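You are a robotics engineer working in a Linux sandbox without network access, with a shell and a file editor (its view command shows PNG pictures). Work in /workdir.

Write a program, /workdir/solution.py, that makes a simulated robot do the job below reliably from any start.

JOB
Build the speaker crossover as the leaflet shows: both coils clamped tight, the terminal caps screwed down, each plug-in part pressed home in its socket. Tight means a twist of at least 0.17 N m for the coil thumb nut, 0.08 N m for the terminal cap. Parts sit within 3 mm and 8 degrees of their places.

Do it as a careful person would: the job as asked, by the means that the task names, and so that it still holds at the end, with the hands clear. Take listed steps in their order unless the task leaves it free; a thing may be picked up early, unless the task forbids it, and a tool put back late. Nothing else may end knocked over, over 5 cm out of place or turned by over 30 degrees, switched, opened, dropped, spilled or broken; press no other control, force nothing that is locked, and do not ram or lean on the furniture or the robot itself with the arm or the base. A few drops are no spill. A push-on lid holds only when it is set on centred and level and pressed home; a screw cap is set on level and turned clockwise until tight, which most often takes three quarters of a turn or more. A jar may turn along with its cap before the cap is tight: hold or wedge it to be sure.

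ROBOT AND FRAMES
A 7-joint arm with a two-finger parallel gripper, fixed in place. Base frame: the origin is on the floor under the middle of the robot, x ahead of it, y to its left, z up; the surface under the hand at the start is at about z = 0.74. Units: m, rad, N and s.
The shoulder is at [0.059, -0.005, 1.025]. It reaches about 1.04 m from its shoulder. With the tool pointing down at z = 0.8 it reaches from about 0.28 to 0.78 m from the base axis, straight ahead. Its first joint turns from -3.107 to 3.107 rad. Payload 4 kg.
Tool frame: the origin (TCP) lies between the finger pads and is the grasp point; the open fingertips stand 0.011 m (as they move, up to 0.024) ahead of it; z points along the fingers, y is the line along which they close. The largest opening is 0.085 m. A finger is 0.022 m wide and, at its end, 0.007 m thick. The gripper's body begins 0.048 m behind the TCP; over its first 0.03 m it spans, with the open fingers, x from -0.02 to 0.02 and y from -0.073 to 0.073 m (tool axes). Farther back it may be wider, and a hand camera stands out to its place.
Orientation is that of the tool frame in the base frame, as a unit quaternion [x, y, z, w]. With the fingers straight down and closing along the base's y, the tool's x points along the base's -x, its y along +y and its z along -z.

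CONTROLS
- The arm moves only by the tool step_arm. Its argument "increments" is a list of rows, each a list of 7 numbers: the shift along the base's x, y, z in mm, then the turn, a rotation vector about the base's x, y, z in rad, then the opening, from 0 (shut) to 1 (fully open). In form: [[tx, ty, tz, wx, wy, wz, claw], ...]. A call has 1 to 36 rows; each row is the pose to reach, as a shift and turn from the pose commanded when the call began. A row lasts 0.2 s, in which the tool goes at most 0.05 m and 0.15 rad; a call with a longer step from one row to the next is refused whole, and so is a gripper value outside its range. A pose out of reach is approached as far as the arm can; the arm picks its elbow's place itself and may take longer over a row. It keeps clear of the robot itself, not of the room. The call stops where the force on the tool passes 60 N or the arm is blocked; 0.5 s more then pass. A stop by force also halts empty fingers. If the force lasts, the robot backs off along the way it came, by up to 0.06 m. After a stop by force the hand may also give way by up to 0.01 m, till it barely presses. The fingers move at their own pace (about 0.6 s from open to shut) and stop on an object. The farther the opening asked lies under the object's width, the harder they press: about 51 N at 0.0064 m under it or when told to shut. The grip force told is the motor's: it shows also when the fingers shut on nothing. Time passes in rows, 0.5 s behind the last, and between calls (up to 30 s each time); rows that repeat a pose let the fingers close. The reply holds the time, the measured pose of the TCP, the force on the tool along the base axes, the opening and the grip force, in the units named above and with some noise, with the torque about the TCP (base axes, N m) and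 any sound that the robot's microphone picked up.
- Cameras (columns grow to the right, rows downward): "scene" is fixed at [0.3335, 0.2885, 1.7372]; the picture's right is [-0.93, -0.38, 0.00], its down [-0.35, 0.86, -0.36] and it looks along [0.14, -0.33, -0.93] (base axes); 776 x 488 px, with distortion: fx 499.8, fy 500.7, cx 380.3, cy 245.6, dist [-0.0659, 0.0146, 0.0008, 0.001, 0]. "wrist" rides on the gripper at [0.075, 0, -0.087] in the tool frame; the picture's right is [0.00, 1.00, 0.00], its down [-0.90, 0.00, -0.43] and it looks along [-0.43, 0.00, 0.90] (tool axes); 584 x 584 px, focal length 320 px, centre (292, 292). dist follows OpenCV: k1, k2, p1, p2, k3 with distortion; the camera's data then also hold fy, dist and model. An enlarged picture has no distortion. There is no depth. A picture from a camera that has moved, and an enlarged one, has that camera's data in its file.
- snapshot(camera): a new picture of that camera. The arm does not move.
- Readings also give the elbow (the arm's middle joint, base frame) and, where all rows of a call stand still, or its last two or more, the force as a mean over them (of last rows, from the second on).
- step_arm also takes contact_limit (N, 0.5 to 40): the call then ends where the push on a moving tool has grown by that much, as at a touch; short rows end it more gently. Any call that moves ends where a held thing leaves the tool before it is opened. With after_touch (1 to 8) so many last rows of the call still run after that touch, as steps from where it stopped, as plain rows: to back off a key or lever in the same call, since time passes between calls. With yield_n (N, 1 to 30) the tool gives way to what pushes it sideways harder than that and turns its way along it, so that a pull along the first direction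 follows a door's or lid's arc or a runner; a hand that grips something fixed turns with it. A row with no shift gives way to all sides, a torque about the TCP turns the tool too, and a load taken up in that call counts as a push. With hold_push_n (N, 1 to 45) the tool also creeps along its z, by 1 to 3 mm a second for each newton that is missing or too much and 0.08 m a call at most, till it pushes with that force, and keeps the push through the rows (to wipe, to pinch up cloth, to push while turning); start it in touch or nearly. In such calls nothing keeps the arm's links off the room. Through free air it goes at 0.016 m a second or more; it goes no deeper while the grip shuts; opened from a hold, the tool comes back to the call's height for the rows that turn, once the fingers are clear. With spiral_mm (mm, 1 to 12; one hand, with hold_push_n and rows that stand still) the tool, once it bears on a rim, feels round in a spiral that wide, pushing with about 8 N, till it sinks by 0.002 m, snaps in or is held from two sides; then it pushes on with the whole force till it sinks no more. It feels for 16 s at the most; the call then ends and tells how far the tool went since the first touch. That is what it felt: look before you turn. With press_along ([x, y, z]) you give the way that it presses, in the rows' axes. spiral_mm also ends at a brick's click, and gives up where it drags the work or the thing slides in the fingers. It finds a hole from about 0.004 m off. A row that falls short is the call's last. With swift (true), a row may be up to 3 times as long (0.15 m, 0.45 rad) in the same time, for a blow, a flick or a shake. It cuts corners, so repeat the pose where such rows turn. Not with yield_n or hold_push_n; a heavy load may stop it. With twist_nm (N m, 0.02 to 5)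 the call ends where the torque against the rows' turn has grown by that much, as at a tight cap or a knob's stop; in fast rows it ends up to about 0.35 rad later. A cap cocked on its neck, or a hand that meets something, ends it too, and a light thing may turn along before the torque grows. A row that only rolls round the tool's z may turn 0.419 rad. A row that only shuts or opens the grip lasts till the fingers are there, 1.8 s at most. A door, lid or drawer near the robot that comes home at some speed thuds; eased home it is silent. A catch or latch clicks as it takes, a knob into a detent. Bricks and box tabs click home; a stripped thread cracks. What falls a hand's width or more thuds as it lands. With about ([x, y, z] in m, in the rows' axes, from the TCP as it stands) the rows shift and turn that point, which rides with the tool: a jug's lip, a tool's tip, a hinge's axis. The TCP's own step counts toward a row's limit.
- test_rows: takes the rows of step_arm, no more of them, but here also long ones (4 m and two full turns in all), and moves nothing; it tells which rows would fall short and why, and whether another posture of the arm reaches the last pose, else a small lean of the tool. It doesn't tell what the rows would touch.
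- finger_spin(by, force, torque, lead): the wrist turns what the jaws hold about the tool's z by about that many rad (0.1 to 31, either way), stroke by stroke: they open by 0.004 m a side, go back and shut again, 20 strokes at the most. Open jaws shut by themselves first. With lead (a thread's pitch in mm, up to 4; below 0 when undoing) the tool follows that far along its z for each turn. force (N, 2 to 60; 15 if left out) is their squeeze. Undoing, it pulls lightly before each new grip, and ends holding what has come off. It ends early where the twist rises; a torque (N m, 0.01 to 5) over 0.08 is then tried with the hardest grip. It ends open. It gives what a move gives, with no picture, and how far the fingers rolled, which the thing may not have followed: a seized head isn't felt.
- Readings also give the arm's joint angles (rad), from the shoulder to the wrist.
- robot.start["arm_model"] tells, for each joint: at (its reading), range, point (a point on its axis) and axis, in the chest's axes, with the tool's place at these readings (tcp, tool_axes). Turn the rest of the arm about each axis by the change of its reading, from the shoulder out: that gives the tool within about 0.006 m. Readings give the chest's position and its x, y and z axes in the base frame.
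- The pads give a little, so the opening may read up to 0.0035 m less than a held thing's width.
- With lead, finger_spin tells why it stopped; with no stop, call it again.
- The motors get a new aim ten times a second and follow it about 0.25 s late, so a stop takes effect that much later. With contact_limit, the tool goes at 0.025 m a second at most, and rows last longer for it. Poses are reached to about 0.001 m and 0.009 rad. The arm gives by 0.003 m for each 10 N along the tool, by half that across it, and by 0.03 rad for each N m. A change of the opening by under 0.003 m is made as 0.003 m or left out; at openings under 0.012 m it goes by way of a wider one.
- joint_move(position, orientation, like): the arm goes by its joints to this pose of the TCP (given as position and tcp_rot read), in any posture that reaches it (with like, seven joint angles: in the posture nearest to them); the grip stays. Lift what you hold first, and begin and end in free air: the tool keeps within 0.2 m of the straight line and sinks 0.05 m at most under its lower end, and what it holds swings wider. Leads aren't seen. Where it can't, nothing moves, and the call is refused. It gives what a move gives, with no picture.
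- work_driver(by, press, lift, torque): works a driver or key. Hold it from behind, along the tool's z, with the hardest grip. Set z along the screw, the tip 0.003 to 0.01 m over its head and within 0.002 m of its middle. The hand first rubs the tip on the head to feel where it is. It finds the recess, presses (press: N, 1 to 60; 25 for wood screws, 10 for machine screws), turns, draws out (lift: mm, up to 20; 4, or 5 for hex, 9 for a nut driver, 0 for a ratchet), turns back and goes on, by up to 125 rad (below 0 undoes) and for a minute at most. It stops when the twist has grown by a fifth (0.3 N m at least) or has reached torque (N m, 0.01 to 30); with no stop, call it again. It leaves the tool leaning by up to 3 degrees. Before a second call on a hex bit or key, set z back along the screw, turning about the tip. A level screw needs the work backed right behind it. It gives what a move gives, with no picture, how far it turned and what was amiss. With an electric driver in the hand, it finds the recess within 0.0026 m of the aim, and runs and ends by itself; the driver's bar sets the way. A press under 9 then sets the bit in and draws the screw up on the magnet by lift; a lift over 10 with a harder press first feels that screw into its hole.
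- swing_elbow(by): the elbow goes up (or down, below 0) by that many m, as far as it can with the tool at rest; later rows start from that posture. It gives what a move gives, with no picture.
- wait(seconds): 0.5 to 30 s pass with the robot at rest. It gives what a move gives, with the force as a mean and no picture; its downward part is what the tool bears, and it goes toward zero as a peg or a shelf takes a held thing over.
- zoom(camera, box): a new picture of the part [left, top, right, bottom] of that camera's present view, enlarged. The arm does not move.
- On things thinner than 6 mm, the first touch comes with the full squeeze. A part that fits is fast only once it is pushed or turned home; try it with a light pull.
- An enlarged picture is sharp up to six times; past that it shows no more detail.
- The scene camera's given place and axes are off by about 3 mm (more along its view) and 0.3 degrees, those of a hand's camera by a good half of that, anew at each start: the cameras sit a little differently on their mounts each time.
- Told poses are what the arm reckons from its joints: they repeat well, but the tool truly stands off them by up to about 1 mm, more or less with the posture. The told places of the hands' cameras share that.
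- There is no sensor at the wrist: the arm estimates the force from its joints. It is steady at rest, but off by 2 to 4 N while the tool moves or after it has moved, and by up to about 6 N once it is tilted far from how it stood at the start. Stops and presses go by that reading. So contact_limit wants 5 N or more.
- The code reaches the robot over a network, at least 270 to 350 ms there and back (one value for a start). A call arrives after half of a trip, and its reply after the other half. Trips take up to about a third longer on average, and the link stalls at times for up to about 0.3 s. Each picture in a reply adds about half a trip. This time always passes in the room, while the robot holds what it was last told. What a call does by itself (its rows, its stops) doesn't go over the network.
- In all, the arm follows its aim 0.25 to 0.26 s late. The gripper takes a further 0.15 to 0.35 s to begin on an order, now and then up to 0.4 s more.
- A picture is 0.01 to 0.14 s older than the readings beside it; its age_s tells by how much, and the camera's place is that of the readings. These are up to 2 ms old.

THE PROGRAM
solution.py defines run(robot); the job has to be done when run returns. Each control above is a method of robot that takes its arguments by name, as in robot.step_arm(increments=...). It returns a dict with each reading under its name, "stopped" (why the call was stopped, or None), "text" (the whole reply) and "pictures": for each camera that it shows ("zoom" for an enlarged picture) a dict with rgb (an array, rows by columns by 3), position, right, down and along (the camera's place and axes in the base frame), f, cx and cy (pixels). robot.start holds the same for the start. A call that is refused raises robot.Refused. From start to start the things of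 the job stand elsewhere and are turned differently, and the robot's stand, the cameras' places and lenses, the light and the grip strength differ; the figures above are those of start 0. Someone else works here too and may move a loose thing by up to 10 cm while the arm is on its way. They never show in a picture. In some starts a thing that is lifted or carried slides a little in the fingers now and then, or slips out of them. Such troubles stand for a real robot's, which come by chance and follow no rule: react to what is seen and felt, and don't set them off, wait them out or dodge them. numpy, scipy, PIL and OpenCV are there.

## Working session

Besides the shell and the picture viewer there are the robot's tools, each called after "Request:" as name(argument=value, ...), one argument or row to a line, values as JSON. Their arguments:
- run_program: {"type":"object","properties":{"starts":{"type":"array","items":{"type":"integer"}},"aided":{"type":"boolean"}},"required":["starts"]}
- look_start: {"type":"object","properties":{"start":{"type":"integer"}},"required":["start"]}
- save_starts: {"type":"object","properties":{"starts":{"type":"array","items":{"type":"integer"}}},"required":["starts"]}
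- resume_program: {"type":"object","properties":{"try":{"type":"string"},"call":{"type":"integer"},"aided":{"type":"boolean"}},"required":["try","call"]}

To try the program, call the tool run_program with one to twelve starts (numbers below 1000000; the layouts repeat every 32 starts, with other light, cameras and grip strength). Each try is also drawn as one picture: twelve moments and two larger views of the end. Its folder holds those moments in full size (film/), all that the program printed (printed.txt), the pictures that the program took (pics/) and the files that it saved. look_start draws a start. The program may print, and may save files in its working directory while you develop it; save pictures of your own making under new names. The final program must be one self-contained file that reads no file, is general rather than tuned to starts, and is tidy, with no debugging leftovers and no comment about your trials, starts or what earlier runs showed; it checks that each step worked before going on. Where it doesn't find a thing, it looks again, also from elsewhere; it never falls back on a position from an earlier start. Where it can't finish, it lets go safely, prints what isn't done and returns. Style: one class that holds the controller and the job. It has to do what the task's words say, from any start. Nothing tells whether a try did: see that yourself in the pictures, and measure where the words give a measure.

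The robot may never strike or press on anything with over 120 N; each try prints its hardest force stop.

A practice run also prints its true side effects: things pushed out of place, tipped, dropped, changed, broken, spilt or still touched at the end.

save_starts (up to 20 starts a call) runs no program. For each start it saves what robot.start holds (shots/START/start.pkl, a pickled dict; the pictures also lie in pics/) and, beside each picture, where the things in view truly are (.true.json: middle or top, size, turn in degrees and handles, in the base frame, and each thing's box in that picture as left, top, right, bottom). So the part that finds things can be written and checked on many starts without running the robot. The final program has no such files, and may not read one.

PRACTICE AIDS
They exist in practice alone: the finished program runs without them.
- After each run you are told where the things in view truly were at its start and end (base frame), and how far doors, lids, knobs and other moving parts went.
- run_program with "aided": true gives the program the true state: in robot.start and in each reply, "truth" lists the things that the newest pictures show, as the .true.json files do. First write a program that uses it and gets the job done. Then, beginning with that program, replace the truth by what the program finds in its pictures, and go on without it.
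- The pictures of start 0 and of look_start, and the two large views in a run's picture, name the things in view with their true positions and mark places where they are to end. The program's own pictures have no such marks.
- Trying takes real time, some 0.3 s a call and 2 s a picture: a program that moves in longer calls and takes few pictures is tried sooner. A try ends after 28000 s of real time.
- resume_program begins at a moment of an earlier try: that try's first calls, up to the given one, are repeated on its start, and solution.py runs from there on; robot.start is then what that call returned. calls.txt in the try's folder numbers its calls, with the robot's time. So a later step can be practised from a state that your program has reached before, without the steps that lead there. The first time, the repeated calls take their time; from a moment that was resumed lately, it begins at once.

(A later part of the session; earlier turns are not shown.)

View /workdir/pics/grid0.png

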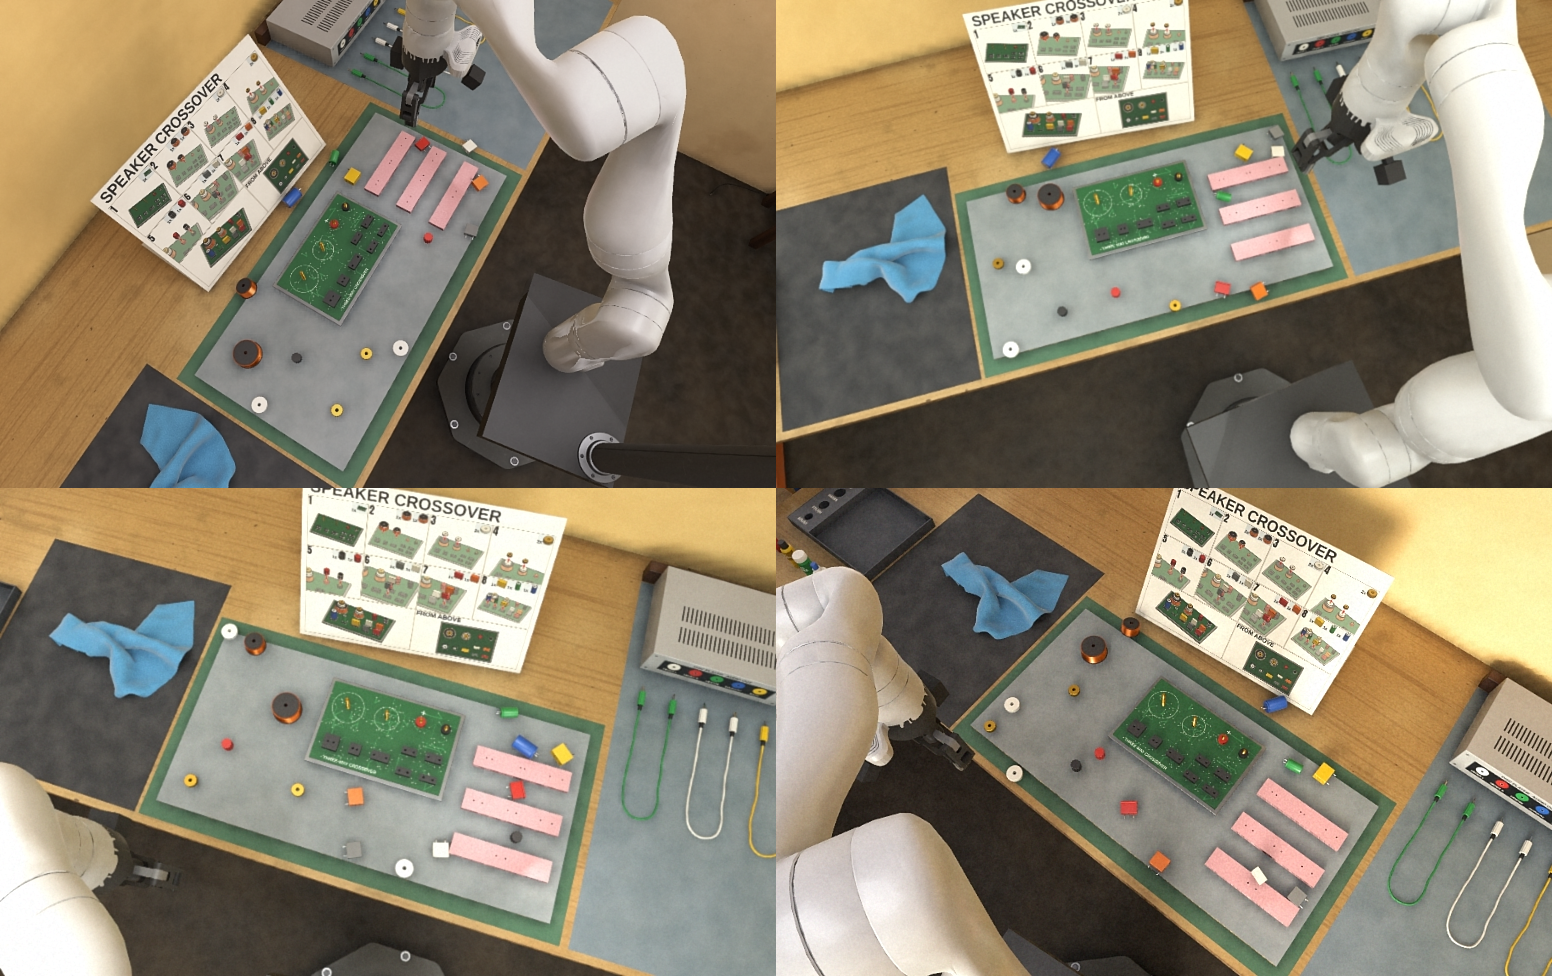

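View /workdir/pics/grid1.png

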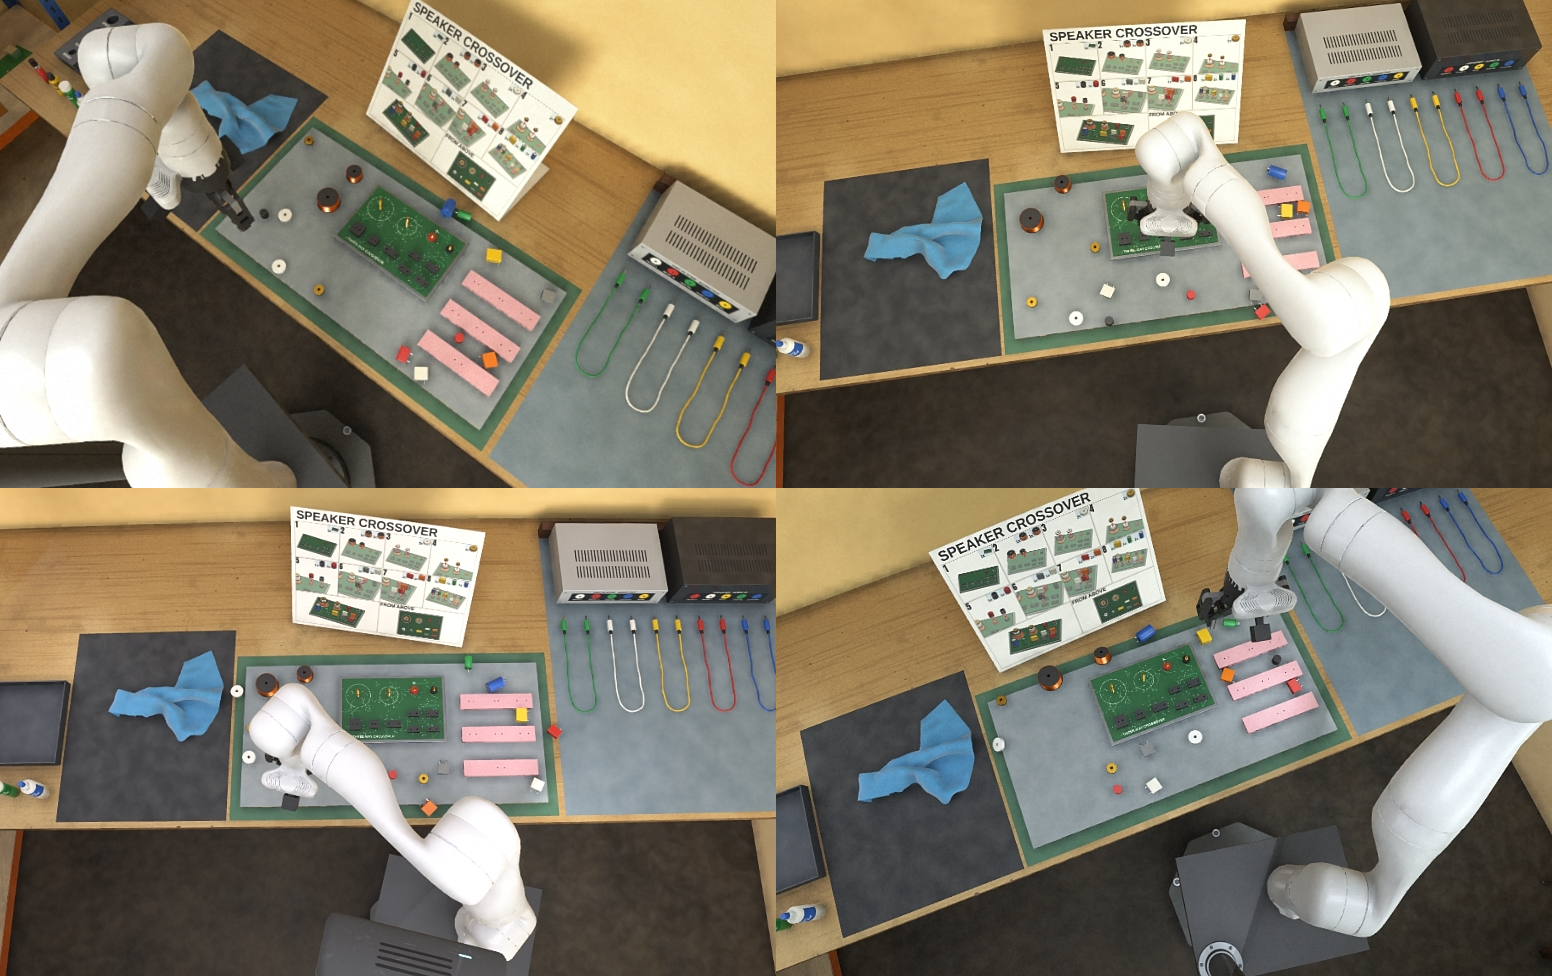

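View /workdir/pics/grid2.png

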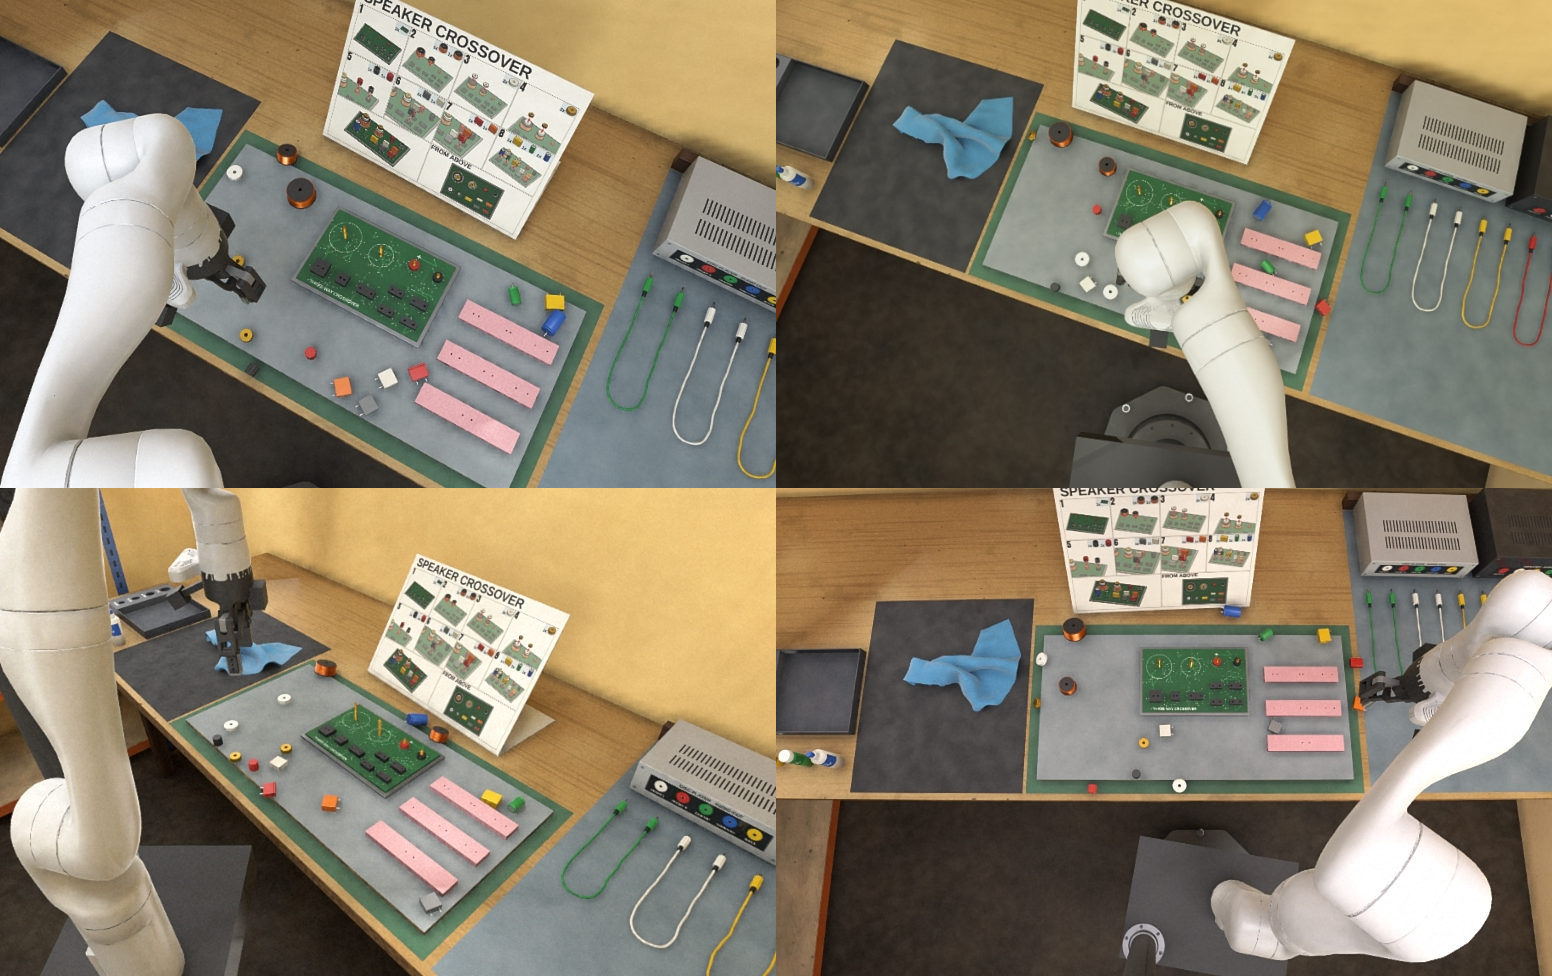

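```bash
cd /workdir; python3 - <<'EOF'
import json,pickle,numpy as np
for s in range(12):
    th={}
    t=json.load(open(f'shots/{s}/pics/000_scene.true.json'))['things']
    d=pickle.load(open(f'shots/{s}/start.pkl','rb'))
    b=[x for x in t if 'board' in x['name']]
    print('---',s,len(t),[(x['centre'],x['yaw']) for x in b], np.round(d['tcp_rot'],2), d['pictures']['wrist']['f'], 'maxr', max(round(float(np.hypot(*x['centre'][:2])),3) for x in t),'minr', min(round(float(np.hypot(*x['centre'][:2])),3) for x in t))
    for x in t:
        plug=any(k in x['name'] for k in('capac','resis','relay','fuse'))
        if (plug and abs(x['tilt']-90)>2) or (not plug and x['tilt']>0):
            print('  ',x['name'],x['centre'],x['yaw'],x['tilt'],x['foot_top_z'])
EOF
cat > solution.py <<'EOF'
import numpy as np, time
from scipy.spatial.transform import Rotation as Rot
class J:
    def __init__(s,robot):
        s.r=robot; s.p=np.array(robot.start['position']); s.R=Rot.from_quat(robot.start['tcp_rot']); s.g=1.0
    def move(s,p,R,g=None):
        g=s.g if g is None else g
        d=np.array(p)-s.p; w=(R*s.R.inv()).as_rotvec()
        n=int(max(np.linalg.norm(d)/0.04,np.linalg.norm(w)/0.14))+1
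        rows=[[*(d*1000*(i+1)/n),*(w*(i+1)/n),g] for i in range(n)]
        t=time.time()
        r=s.r.step_arm(increments=[[float(v) for v in x] for x in rows])
        print(n,'rows',time.time()-t,r['text'],list(r['pictures']))
        s.p=np.array(p);s.R=R;s.g=g
        return r
def run(robot):
    j=J(robot)
    D=Rot.from_quat([0,1,0,0])
    Z=lambda a:Rot.from_euler('z',a,degrees=True)
    Y=lambda a:Rot.from_euler('y',a,degrees=True)
    j.move([0.62,0.0,0.98],Z(-8)*Y(-20)*D)
    r=robot.snapshot(camera='wrist')
    j.move([0.60,0.0,0.90],Z(-8)*Y(-35)*D)
    r=robot.snapshot(camera='wrist')
    j.move([0.60,0.0,0.98],Z(-8)*Y(-15)*D)
    r=robot.snapshot(camera='wrist')
    j.move([0.60,0.0,0.88],Z(-8)*Y(0)*D)
    r=robot.snapshot(camera='wrist')
EOF
```

```text
--- 0 16 [([0.5, 0.0, 0.749], -98.0)] [0. 1. 0. 0.] 319.6 maxr 0.713 minr 0.355
   small copper coil [0.701, 0.129, 0.757] 11.0 19 [0.738, 0.775]
   speaker relay [0.338, -0.28, 0.758] -121.0 99 [0.749, 0.767]
--- 1 16 [([0.547, 0.154, 0.749], -95.0)] [0. 1. 0. 0.] 319.6 maxr 0.833 minr 0.354
   speaker relay [0.354, -0.017, 0.753] -171.0 96 [0.74, 0.766]
--- 2 15 [] [0. 1. 0. 0.] 319.6 maxr 0.853 minr 0.369
--- 3 16 [([0.551, 0.13, 0.749], -97.0)] [0. 1. 0. 0.] 319.6 maxr 0.844 minr 0.387
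   small copper coil [0.769, 0.347, 0.755] -37.0 14 [0.738, 0.773]
   cement resistor [0.449, -0.104, 0.767] 63.0 0 [0.751, 0.783]
--- 4 16 [([0.523, 0.178, 0.749], -81.0)] [0. 1. 0. 0.] 319.6 maxr 0.795 minr 0.407
   bass capacitor [0.704, 0.167, 0.76] -25.0 110 [0.737, 0.783]
--- 5 16 [([0.558, 0.176, 0.749], -79.0)] [0. 1. 0. 0.] 319.6 maxr 0.801 minr 0.414
   midrange capacitor [0.766, 0.061, 0.752] 72.0 98 [0.737, 0.766]
   speaker fuse [0.412, -0.04, 0.748] -49.0 100 [0.74, 0.756]
--- 6 16 [([0.436, 0.27, 0.749], -76.0)] [0. 1. 0. 0.] 319.6 maxr 0.796 minr 0.324
   speaker relay [0.284, 0.155, 0.754] -33.0 105 [0.74, 0.768]
--- 7 16 [([0.52, 0.197, 0.777], -80.0)] [0. 1. 0. 0.] 319.6 maxr 0.773 minr 0.393
   coil clamp disc [0.469, 0.546, 0.752] 83.0 35 [0.738, 0.766]
   small copper coil [0.628, 0.291, 0.758] -66.0 23 [0.738, 0.777]
--- 8 16 [([0.542, 0.05, 0.749], -93.0)] [0. 1. 0. 0.] 319.6 maxr 0.801 minr 0.387
   small copper coil [0.741, 0.304, 0.756] 77.0 17 [0.739, 0.773]
   terminal cap [0.358, 0.161, 0.749] -99.0 90 [0.736, 0.761]
--- 9 16 [([0.581, 0.094, 0.749], -102.0)] [0. 1. 0. 0.] 319.6 maxr 0.892 minr 0.406
   coil thumb nut [0.79, 0.415, 0.75] -5.0 51 [0.736, 0.764]
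   speaker fuse [0.49, -0.263, 0.749] -131.0 84 [0.738, 0.76]
--- 10 16 [([0.323, 0.421, 0.749], -47.0)] [0. 1. 0. 0.] 319.6 maxr 0.796 minr 0.378
   large copper coil [0.255, 0.754, 0.761] 142.0 18 [0.739, 0.782]
   small copper coil [0.504, 0.491, 0.757] 175.0 19 [0.737, 0.776]
   bass capacitor [0.459, 0.542, 0.758] 75.0 105 [0.736, 0.78]
--- 11 16 [] [0. 1. 0. 0.] 319.6 maxr 0.75 minr 0.321
   large copper coil [0.6, 0.45, 0.76] 39.0 16 [0.737, 0.782]
   coil clamp disc [0.284, 0.15, 0.749] 145.0 20 [0.738, 0.76]
   coil clamp disc [0.517, 0.511, 0.752] -142.0 38 [0.736, 0.768]
   coil thumb nut [0.413, 0.498, 0.75] 120.0 48 [0.736, 0.764]
   terminal cap [0.244, 0.336, 0.749] -81.0 90 [0.738, 0.759]Traceback (most recent call last):
  File "<stdin>", line 10, in <module>
KeyError: 'tilt'
```

Request:
run_program(
  starts=[0],
)

```text
start 0: the program ran to its end; ended at 10 s after 8 calls; force stops 0; side effects: none; picture: runs/003_start0/film.png
truly, at the start (base frame, m): large copper coil middle [0.635, 0.247, 0.762], turned 157.0 degrees; coil clamp disc middle [0.572, 0.323, 0.753], turned 9.0 degrees; small copper coil middle [0.701, 0.129, 0.757], turned 11.0 degrees; coil clamp disc middle [0.365, 0.123, 0.753], turned -20.0 degrees; coil thumb nut middle [0.422, 0.158, 0.755], turned 3.0 degrees; coil thumb nut middle [0.432, 0.276, 0.755], turned 4.0 degrees; terminal cap middle [0.395, -0.113, 0.758], turned -135.0 degrees; terminal cap middle [0.543, 0.217, 0.758], turned 73.0 degrees; bass capacitor middle [0.703, -0.096, 0.753], turned -16.0 degrees; midrange capacitor middle [0.66, -0.217, 0.749], turned 9.0 degrees; film capacitor middle [0.604, -0.188, 0.756], turned -99.0 degrees; cement resistor middle [0.389, -0.367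, 0.745], turned -118.0 degrees; cement resistor middle [0.316, -0.161, 0.754], turned 3.0 degrees; speaker relay middle [0.338, -0.28, 0.758], turned -121.0 degrees; speaker fuse middle [0.483, -0.324, 0.754], turned 65.0 degrees; grey job board middle [0.5, 0.0, 0.749], turned -98.0 degrees
truly, at the end (base frame, m): large copper coil middle [0.635, 0.247, 0.762], turned 157.0 degrees; coil clamp disc middle [0.572, 0.323, 0.753], turned 9.0 degrees; small copper coil middle [0.701, 0.129, 0.757], turned 11.0 degrees; coil clamp disc middle [0.365, 0.123, 0.753], turned -20.0 degrees; coil thumb nut middle [0.422, 0.158, 0.755], turned 3.0 degrees; coil thumb nut middle [0.432, 0.276, 0.755], turned 4.0 degrees; terminal cap middle [0.543, 0.217, 0.758], turned 73.0 degrees; bass capacitor middle [0.703, -0.096, 0.753], turned -16.0 degrees; midrange capacitor middle [0.66, -0.217, 0.749], turned 9.0 degrees; film capacitor middle [0.604, -0.188, 0.756], turned -99.0 degrees; cement resistor middle [0.389, -0.367, 0.745], turned -118.0 degrees; speaker relay middle [0.338, -0.28, 0.758], turned -121.0 degrees; speaker fuse middle [0.483, -0.324, 0.754], turned 65.0 degrees; crossover board middle [0.555, -0.008, 0.777], turned -98.0 degrees; grey job board middle [0.5, 0.0, 0.749], turned -98.0 degrees; crossover leaflet middle [0.828, -0.06, 0.873], turned -101.0 degrees
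8 rows 1.4351232051849365 time: 2.6
position: [0.6201, 0.0008, 0.9799]
tcp_rot: [0.068, 0.982, -0.013, 0.174]
wrist_force: [0.2, 1.1, 1.0]
wrist_torque: [0.03, 0.04, -0.23]
width: 0.0852
gripper_force: 0.1
joint angles: [0.508, 0.48, 0.714, 1.621, -0.401, 0.819, -2.96]
elbow: [0.236, 0.09, 1.3958]
joints allow a turn about the tool's z of: [0.524, -6.283]
chest position: [0.0002, -0.0001, 1.0248]
chest axes: [[1.0, 0.0001, 0.0], [-0.0001, 1.0, 0.0], [0.0, 0.0, 1.0]] []
3 rows 1.0801217555999756 time: 4.9
position: [0.6002, -0.0001, 0.9005]
tcp_rot: [0.066, 0.951, -0.023, 0.3]
wrist_force: [-1.7, -1.3, -0.8]
wrist_torque: [0.31, -0.28, -0.21]
width: 0.0852
gripper_force: 0.0
joint angles: [0.36, 0.449, 0.391, 2.077, -0.881, 0.065, -2.473]
elbow: [0.235, 0.06, 1.403]
joints allow a turn about the tool's z of: [1.047, -6.283]
chest position: [0.0002, -0.0001, 1.0248]
chest axes: [[1.0, 0.0, 0.0], [0.0, 1.0, 0.0], [0.0, 0.0, 1.0]] []
3 rows 1.4938414096832275 time: 7.7
position: [0.5995, 0.0, 0.9798]
tcp_rot: [0.07, 0.989, -0.009, 0.13]
wrist_force: [1.4, 0.4, 1.3]
wrist_torque: [0.04, 0.24, -0.02]
width: 0.0852
gripper_force: 0.0
joint angles: [0.621, 0.543, 0.946, 1.593, -0.539, 0.991, -2.841]
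elbow: [0.2449, 0.1229, 1.382]
joints allow a turn about the tool's z of: [0.524, -6.283]
chest position: [0.0002, -0.0001, 1.0248]
chest axes: [[1.0, 0.0, 0.0], [0.0, 1.0, 0.0], [0.0, 0.0, 1.0]] []
3 rows 1.03987455368042 time: 9.8
position: [0.6003, 0.0004, 0.8796]
tcp_rot: [0.07, 0.998, 0.0, -0.002]
wrist_force: [3.1, 0.6, 1.8]
wrist_torque: [-0.03, 0.35, 0.17]
width: 0.0852
gripper_force: 0.0
joint angles: [0.442, 0.805, 0.824, 1.424, -0.607, 1.18, -2.819]
elbow: [0.3399, 0.1241, 1.3129]
joints allow a turn about the tool's z of: [0.524, -6.283]
chest position: [0.0003, -0.0001, 1.0248]
chest axes: [[1.0, 0.0, -0.0001], [0.0, 1.0, 0.0], [0.0001, 0.0, 1.0]] []
```

```bash
cd /workdir; ls runs/003_start0/pics; python3 - <<'EOF'
from PIL import Image
import glob
f=sorted(glob.glob('runs/003_start0/pics/00[1-9]_wrist.png'))
ims=[Image.open(x).rotate(180) for x in f]
g=Image.new('RGB',(584*2,584*2))
for i,m in enumerate(ims): g.paste(m,((i%2)*584,(i//2)*584))
g.save('pics/a.png')
EOF
```

```text
000_scene.json
000_scene.png
000_wrist.json
000_wrist.png
002_wrist.json
002_wrist.png
004_wrist.json
004_wrist.png
007_wrist.json
007_wrist.png
009_wrist.json
009_wrist.png
```

View /workdir/pics/a.png

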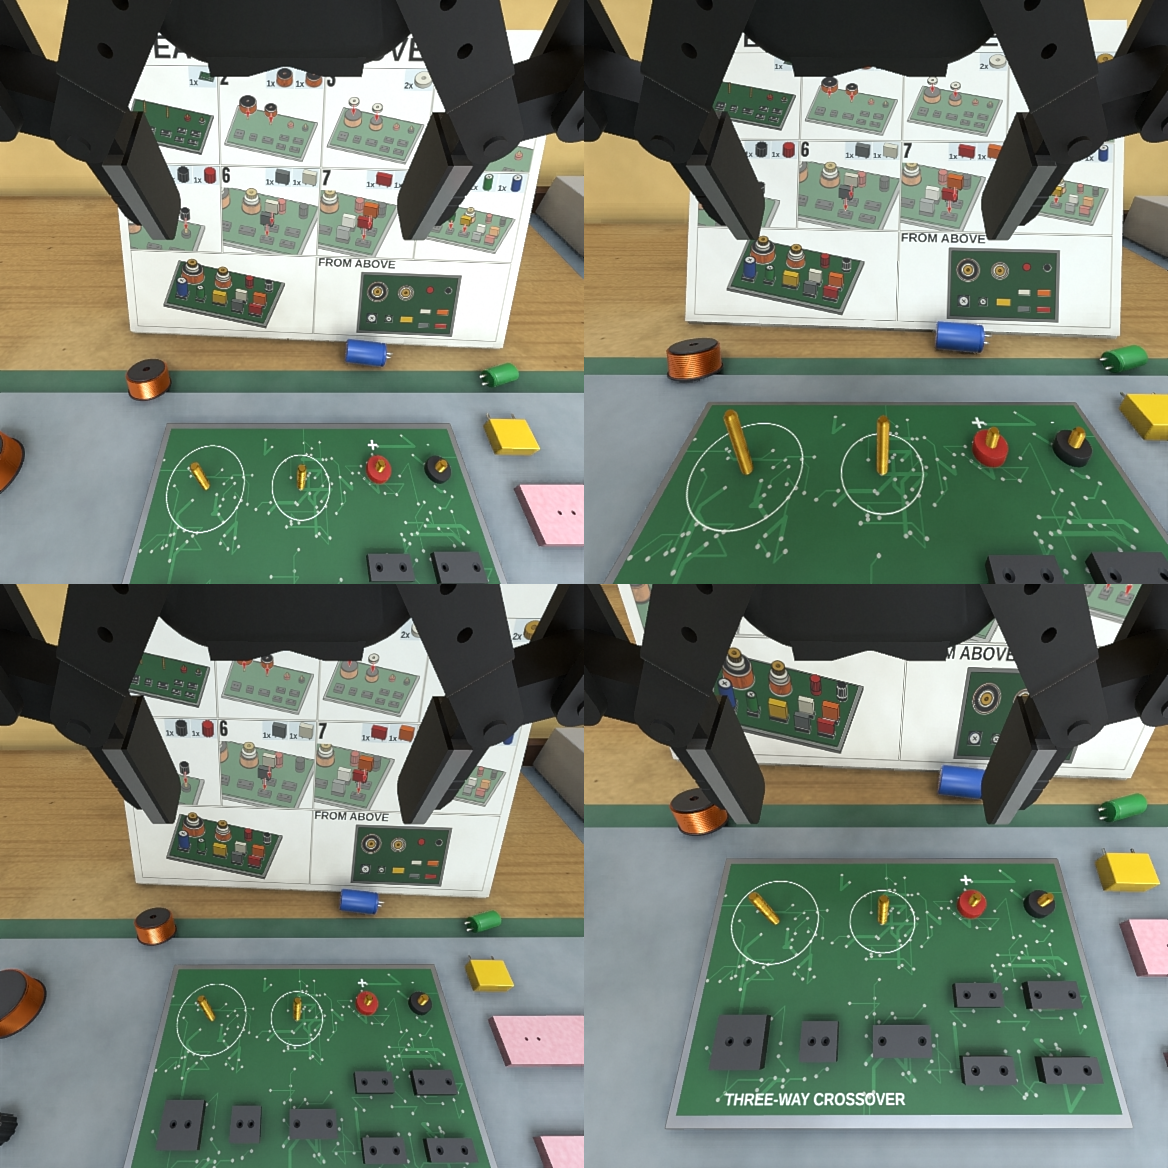

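```bash
cd /workdir; cat > probe_lib.py <<'EOF'
import numpy as np, time
from scipy.spatial.transform import Rotation as Rot
D=Rot.from_quat([0,1,0,0])
Z=lambda a:Rot.from_euler('z',a,degrees=True)
Y=lambda a:Rot.from_euler('y',a,degrees=True)
X=lambda a:Rot.from_euler('x',a,degrees=True)
class J:
    def __init__(s,robot):
        s.r=robot; s.p=np.array(robot.start['position']); s.R=Rot.from_quat(robot.start['tcp_rot']); s.g=1.0
    def move(s,p,R,g=None,hold=0,step=0.04,**kw):
        g=s.g if g is None else g
        d=np.array(p)-s.p; w=(R*s.R.inv()).as_rotvec()
        n=int(max(np.linalg.norm(d)/step,np.linalg.norm(w)/0.14))+1
        rows=[[*(d*1000*(i+1)/n),*(w*(i+1)/n),g] for i in range(n)]
        rows+=[rows[-1]]*hold
        t=time.time()
        r=s.r.step_arm(increments=[[float(v) for v in x] for x in rows],**kw)
        s.show(r,'move')
        s.p=np.array(p,float);s.R=R;s.g=g
        if r['stopped']: s.p=np.array(r['position'])
        return r
    def show(s,r,tag):
        print(tag,' | '.join(l for l in r['text'].split('\n') if not l.startswith(('chest','elbow','joint'))))
    def grip(s,w):
        return s.move(s.p,s.R,w/0.085)
    def zoom(s,*b):
        return s.r.zoom(camera='wrist',box=[int(v) for v in b])
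    def snap(s):
        return s.r.snapshot(camera='wrist')
EOF
cat probe_lib.py > solution.py; cat >> solution.py <<'EOF'
def run(robot):
    j=J(robot)
    j.move([0.66,-0.02,1.0],Z(-8)*Y(-40)*D)
    j.move([0.66,-0.02,1.0],Z(-8)*Y(-60)*D)
    j.snap()
    j.zoom(100,20,484,404)
    j.move([0.62,-0.02,0.92],Z(-8)*Y(-35)*D)
    j.snap()
    j.zoom(80,150,280,350)
    j.zoom(280,150,480,350)
    j.move([0.62,-0.01,0.86],Z(-8)*Y(0)*D)
    j.snap()
    j.zoom(20,20,300,300)
    j.zoom(260,20,540,300)
EOF
```

```text
(no output)
```

Request:
run_program(
  starts=[0],
  aided=true,
)

```text
start 0: the program ran to its end; ended at 12 s after 12 calls; force stops 0; side effects: none; picture: runs/004_start0/film.png
truly, at the start (base frame, m): large copper coil middle [0.635, 0.247, 0.762], turned 157.0 degrees; coil clamp disc middle [0.572, 0.323, 0.753], turned 9.0 degrees; small copper coil middle [0.701, 0.129, 0.757], turned 11.0 degrees; coil clamp disc middle [0.365, 0.123, 0.753], turned -20.0 degrees; coil thumb nut middle [0.422, 0.158, 0.755], turned 3.0 degrees; coil thumb nut middle [0.432, 0.276, 0.755], turned 4.0 degrees; terminal cap middle [0.395, -0.113, 0.758], turned -135.0 degrees; terminal cap middle [0.543, 0.217, 0.758], turned 73.0 degrees; bass capacitor middle [0.703, -0.096, 0.753], turned -16.0 degrees; midrange capacitor middle [0.66, -0.217, 0.749], turned 9.0 degrees; film capacitor middle [0.604, -0.188, 0.756], turned -99.0 degrees; cement resistor middle [0.389, -0.367, 0.745], turned -118.0 degrees; cement resistor middle [0.316, -0.161, 0.754], turned 3.0 degrees; speaker relay middle [0.338, -0.28, 0.758], turned -121.0 degrees; speaker fuse middle [0.483, -0.324, 0.754], turned 65.0 degrees; grey job board middle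 [0.5, 0.0, 0.749], turned -98.0 degrees
truly, at the end (base frame, m): large copper coil middle [0.635, 0.247, 0.762], turned 157.0 degrees; coil clamp disc middle [0.572, 0.323, 0.753], turned 9.0 degrees; small copper coil middle [0.701, 0.129, 0.757], turned 11.0 degrees; coil clamp disc middle [0.365, 0.123, 0.753], turned -20.0 degrees; coil thumb nut middle [0.422, 0.158, 0.755], turned 3.0 degrees; coil thumb nut middle [0.432, 0.276, 0.755], turned 4.0 degrees; terminal cap middle [0.543, 0.217, 0.758], turned 73.0 degrees; bass capacitor middle [0.703, -0.096, 0.753], turned -16.0 degrees; midrange capacitor middle [0.66, -0.217, 0.749], turned 9.0 degrees; film capacitor middle [0.604, -0.188, 0.756], turned -99.0 degrees; cement resistor middle [0.389, -0.367, 0.745], turned -118.0 degrees; speaker relay middle [0.338, -0.28, 0.758], turned -121.0 degrees; speaker fuse middle [0.483, -0.324, 0.754], turned 65.0 degrees; crossover board middle [0.555, -0.008, 0.777], turned -98.0 degrees; grey job board middle [0.5, 0.0, 0.749], turned -98.0 degrees; crossover leaflet middle [0.828, -0.06, 0.873], turned -101.0 degrees
move time: 2.3 | position: [0.6598, -0.0195, 1.0007] | tcp_rot: [0.068, 0.938, -0.024, 0.339] | wrist_force: [-1.0, -0.3, 0.0] | wrist_torque: [0.19, -0.15, -0.18] | width: 0.0852 | gripper_force: 0.1
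move time: 4.2 | position: [0.6596, -0.0197, 1.0003] | tcp_rot: [0.06, 0.864, -0.033, 0.498] | wrist_force: [-1.1, -2.5, 1.5] | wrist_torque: [0.46, -0.13, 0.2] | width: 0.0852 | gripper_force: 0.2
move time: 7.0 | position: [0.6194, -0.0197, 0.9203] | tcp_rot: [0.068, 0.951, -0.02, 0.301] | wrist_force: [0.7, -1.1, -0.2] | wrist_torque: [0.34, -0.16, 0.07] | width: 0.0852 | gripper_force: 0.0
move time: 10.6 | position: [0.6198, -0.0099, 0.8596] | tcp_rot: [0.07, 0.998, -0.001, 0.001] | wrist_force: [0.5, -0.3, 0.6] | wrist_torque: [-0.05, -0.04, -0.05] | width: 0.0852 | gripper_force: 0.2
```

```bash
cd /workdir; cat > tile.py <<'EOF'
import sys,glob
from PIL import Image, ImageDraw
def tile(files,out,cols=3,size=584,rot=180):
    rows=(len(files)+cols-1)//cols
    g=Image.new('RGB',(size*cols,size*rows))
    for i,f in enumerate(files):
        m=Image.open(f).convert('RGB').rotate(rot); m.thumbnail((size,size)); ImageDraw.Draw(m).text((3,3),f.split('/')[-1],fill=(255,0,255)); g.paste(m,((i%cols)*size,(i//cols)*size))
    g.save(out)
if __name__=='__main__':
    import argparse
    a=argparse.ArgumentParser();a.add_argument('files',nargs='+');a.add_argument('-c',type=int,default=3);a.add_argument('-s',type=int,default=584);a.add_argument('-r',type=int,default=180);a.add_argument('-o',default='pics/a.png')
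    a=a.parse_args();tile(a.files,a.o,a.c,a.s,a.r)
EOF
d=$(ls -d runs/* | tail -1); ls $d/pics/*.png; python3 tile.py $(ls $d/pics/*zoom.png) -c 3
```

```text
runs/004_start0/pics/000_scene.png
runs/004_start0/pics/000_wrist.png
runs/004_start0/pics/003_wrist.png
runs/004_start0/pics/004_zoom.png
runs/004_start0/pics/007_wrist.png
runs/004_start0/pics/008_zoom.png
runs/004_start0/pics/009_zoom.png
runs/004_start0/pics/012_wrist.png
runs/004_start0/pics/013_zoom.png
runs/004_start0/pics/014_zoom.png
```

View /workdir/pics/a.png

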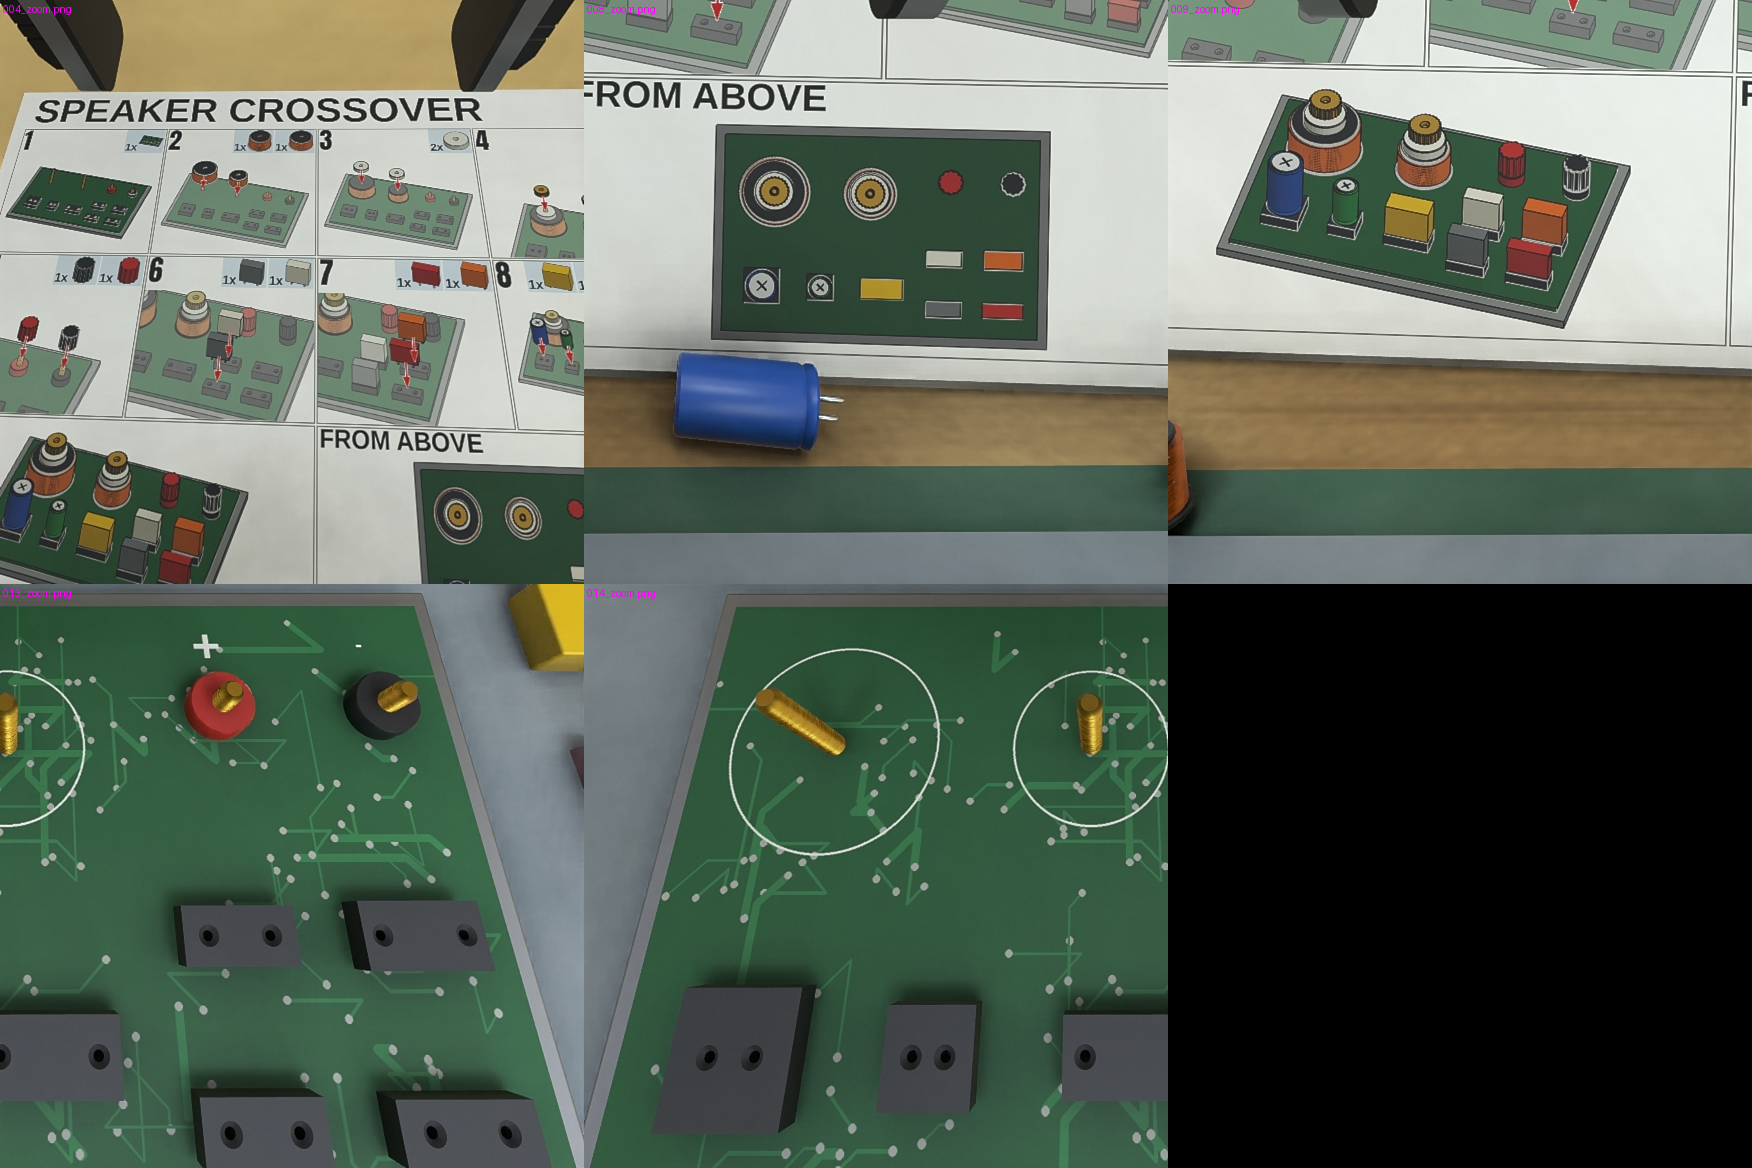

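```bash
cd /workdir
cat probe_lib.py > solution.py; cat >> solution.py <<'EOF'
import pickle
CAM=np.array([0.075,0,-0.087]); AL=np.array([-0.4296,0,0.903])
def proj(pic,P):
    d=np.array(P)-pic['position']; z=d@pic['along']
    return np.array([pic['cx']+pic['f']*(d@pic['right'])/z, pic['cy']+pic['f']*(d@pic['down'])/z])
def run(robot):
    j=J(robot); out=[]
    B=np.array([0.555,-0.008,0.76])
    def keep(r,tag):
        out.append((tag,{k:v for k,v in r.items() if k!='pictures'},r['pictures']))
    for yaw in (-8,52,112,172,232,292):
        R=Z(yaw)*D
        p=B+np.array([0,0,0.13])-R.apply([1,0,0])*(-0.01)
        p=B+np.array([0,0,0.13])+R.apply([-0.035,0,0])
        j.move(p,R,hold=1)
        s=j.snap(); keep(s,'board')
        pic=s['pictures']['wrist']
        for q in ([-0.03,-0.055,0],[-0.03,0.055,0],[0.035,0.055,0.02],[0.035,-0.055,0.01]):
            c=proj(pic,B+Z(-8).apply(q)); h=95
            c=np.clip(c,h,584-h)
            keep(j.zoom(c[0]-h,c[1]-h,c[0]+h,c[1]+h),'boardzoom')
    j.move([0.555,-0.008,1.0],Z(292)*D)
    j.move([0.555,-0.008,1.0],Z(180)*D)
    # gripper seen from the side by the scene camera
    sc=robot.start['pictures']['scene']
    for R,g in ((Z(90)*Y(-90)*Z(90)*D,1.0),(Z(90)*Y(-90)*Z(90)*D,0.35),(Z(90)*Y(-90)*Z(180)*D,0.35),(Z(90)*Y(-90)*Z(180)*D,1.0),(Z(90)*Y(-90)*Z(180)*D,0.0)):
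        r=j.move([0.45,0.28,1.1],R,g,hold=4)
        c=proj(sc,j.p-R.apply([0,0,0.08])); h=110
        keep(robot.zoom(camera='scene',box=[int(c[0]-h*1.5),int(c[1]-h),int(c[0]+h*1.5),int(c[1]+h)]),'grip')
        out.append(('pose',{k:v for k,v in r.items() if k!='pictures'},{}))
    pickle.dump(out,open('board0.pkl','wb'))
EOF
```

```text
(no output)
```

Request:
run_program(
  starts=[0],
  aided=true,
)

```text
start 0: the program ran to its end; ended at 57 s after 48 calls; force stops 0; side effects: none; picture: runs/005_start0/film.png
truly, at the start (base frame, m): large copper coil middle [0.635, 0.247, 0.762], turned 157.0 degrees; coil clamp disc middle [0.572, 0.323, 0.753], turned 9.0 degrees; small copper coil middle [0.701, 0.129, 0.757], turned 11.0 degrees; coil clamp disc middle [0.365, 0.123, 0.753], turned -20.0 degrees; coil thumb nut middle [0.422, 0.158, 0.755], turned 3.0 degrees; coil thumb nut middle [0.432, 0.276, 0.755], turned 4.0 degrees; terminal cap middle [0.395, -0.113, 0.758], turned -135.0 degrees; terminal cap middle [0.543, 0.217, 0.758], turned 73.0 degrees; bass capacitor middle [0.703, -0.096, 0.753], turned -16.0 degrees; midrange capacitor middle [0.66, -0.217, 0.749], turned 9.0 degrees; film capacitor middle [0.604, -0.188, 0.756], turned -99.0 degrees; cement resistor middle [0.389, -0.367, 0.745], turned -118.0 degrees; cement resistor middle [0.316, -0.161, 0.754], turned 3.0 degrees; speaker relay middle [0.338, -0.28, 0.758], turned -121.0 degrees; speaker fuse middle [0.483, -0.324, 0.754], turned 65.0 degrees; grey job board middle [0.5, 0.0, 0.749], turned -98.0 degrees
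truly, at the end (base frame, m): large copper coil middle [0.635, 0.247, 0.762], turned 157.0 degrees; coil clamp disc middle [0.572, 0.323, 0.753], turned 9.0 degrees; small copper coil middle [0.701, 0.129, 0.757], turned 11.0 degrees; coil clamp disc middle [0.365, 0.123, 0.753], turned -20.0 degrees; coil thumb nut middle [0.422, 0.158, 0.755], turned 3.0 degrees; coil thumb nut middle [0.432, 0.276, 0.755], turned 4.0 degrees; terminal cap middle [0.395, -0.113, 0.758], turned -135.0 degrees; terminal cap middle [0.543, 0.217, 0.758], turned 73.0 degrees; bass capacitor middle [0.703, -0.096, 0.753], turned -16.0 degrees; midrange capacitor middle [0.66, -0.217, 0.749], turned 9.0 degrees; film capacitor middle [0.604, -0.188, 0.756], turned -99.0 degrees; cement resistor middle [0.389, -0.367, 0.745], turned -118.0 degrees; cement resistor middle [0.316, -0.161, 0.754], turned 3.0 degrees; speaker relay middle [0.338, -0.28, 0.758], turned -121.0 degrees
ition: [0.5766, 0.0202, 0.8904] | tcp_rot: [-0.44, 0.898, -0.001, 0.001] | wrist_force: [2.8, 0.9, 2.4] | wrist_torque: [-0.05, 0.2, 0.17] | width: 0.0852 | gripper_force: 0.0
move time: 13.4 | position: [0.5419, 0.0247, 0.8905] | tcp_rot: [0.829, -0.56, 0.002, 0.0] | wrist_force: [1.5, -0.8, -0.3] | wrist_torque: [-0.01, 0.15, -0.02] | width: 0.0852 | gripper_force: 0.0
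move time: 18.8 | position: [0.5198, -0.0028, 0.8902] | tcp_rot: [0.998, -0.071, 0.001, 0.0] | wrist_force: [2.4, 0.6, 0.3] | wrist_torque: [-0.14, 0.33, -0.19] | width: 0.0852 | gripper_force: 0.0
move time: 24.2 | position: [0.5332, -0.0355, 0.8902] | tcp_rot: [0.898, 0.439, 0.001, -0.001] | wrist_force: [1.0, 0.5, 1.4] | wrist_torque: [-0.16, 0.18, 0.01] | width: 0.0852 | gripper_force: 0.1
move time: 29.7 | position: [0.5683, -0.0407, 0.8894] | tcp_rot: [0.558, 0.83, 0.001, 0.0] | wrist_force: [2.4, 1.2, -1.3] | wrist_torque: [-0.28, 0.27, -0.02] | width: 0.0852 | gripper_force: 0.1
move time: 33.9 | position: [0.5549, -0.0078, 1.0004] | tcp_rot: [0.559, 0.829, 0.001, 0.001] | wrist_force: [1.1, -2.3, -0.9] | wrist_torque: [0.18, 0.1, -0.03] | width: 0.0852 | gripper_force: 0.1
move time: 37.6 | position: [0.5549, -0.0082, 1.0004] | tcp_rot: [1.0, 0.0, 0.0, -0.002] | wrist_force: [1.3, -0.6, 0.8] | wrist_torque: [0.09, 0.14, -0.09] | width: 0.0852 | gripper_force: 0.2
move time: 41.7 | position: [0.4499, 0.2798, 1.1003] | tcp_rot: [0.708, 0.001, -0.002, -0.706] | wrist_force: [3.2, -0.9, 2.1] | mean force: [3.13, -0.68, 2.06] | wrist_torque: [-0.27, -0.19, 0.46] | width: 0.0852 | gripper_force: 0.0
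move time: 44.7 | position: [0.4498, 0.2798, 1.1003] | tcp_rot: [0.709, 0.001, -0.002, -0.705] | wrist_force: [3.2, -0.9, 2.3] | mean force: [3.16, -0.94, 2.21] | wrist_torque: [-0.27, -0.19, 0.47] | width: 0.0296 | gripper_force: 0.1
move time: 49.3 | position: [0.4499, 0.28, 1.0996] | tcp_rot: [0.5, 0.5, 0.5, -0.5] | wrist_force: [3.5, -0.2, 2.0] | mean force: [3.63, -0.35, 1.92] | wrist_torque: [-0.21, -0.24, 0.7] | width: 0.0296 | gripper_force: 0.0
move time: 52.4 | position: [0.4499, 0.28, 1.0996] | tcp_rot: [0.5, 0.5, 0.5, -0.5] | wrist_force: [3.6, -0.3, 2.2] | mean force: [3.64, -0.25, 1.92] | wrist_torque: [-0.23, -0.25, 0.71] | width: 0.0848 | gripper_force: 0.0
move time: 56.0 | position: [0.4498, 0.28, 1.0996] | tcp_rot: [0.5, 0.5, 0.5, -0.5] | wrist_force: [3.6, -0.1, 1.7] | mean force: [3.65, -0.24, 1.92] | wrist_torque: [-0.16, -0.24, 0.72] | width: 0.0 | gripper_force: 36.8
```

```bash
cd /workdir; d=runs/005_start0; ls $d; f=$(ls $d/pics/*zoom.png | tail -5); python3 - $f <<'EOF'
import sys
from PIL import Image
ims=[Image.open(f) for f in sys.argv[1:]]
print([m.size for m in ims])
g=Image.new('RGB',(776*2,488*2))
for i,k in enumerate((0,1,2,4)): g.paste(ims[k],((i%2)*776,(i//2)*488))
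g.save('pics/a.png')
EOF
```

```text
board0.pkl
calls.txt
film
film.png
pics
printed.txt
solution.py
[(776, 487), (776, 487), (776, 487), (776, 487), (776, 487)]
```

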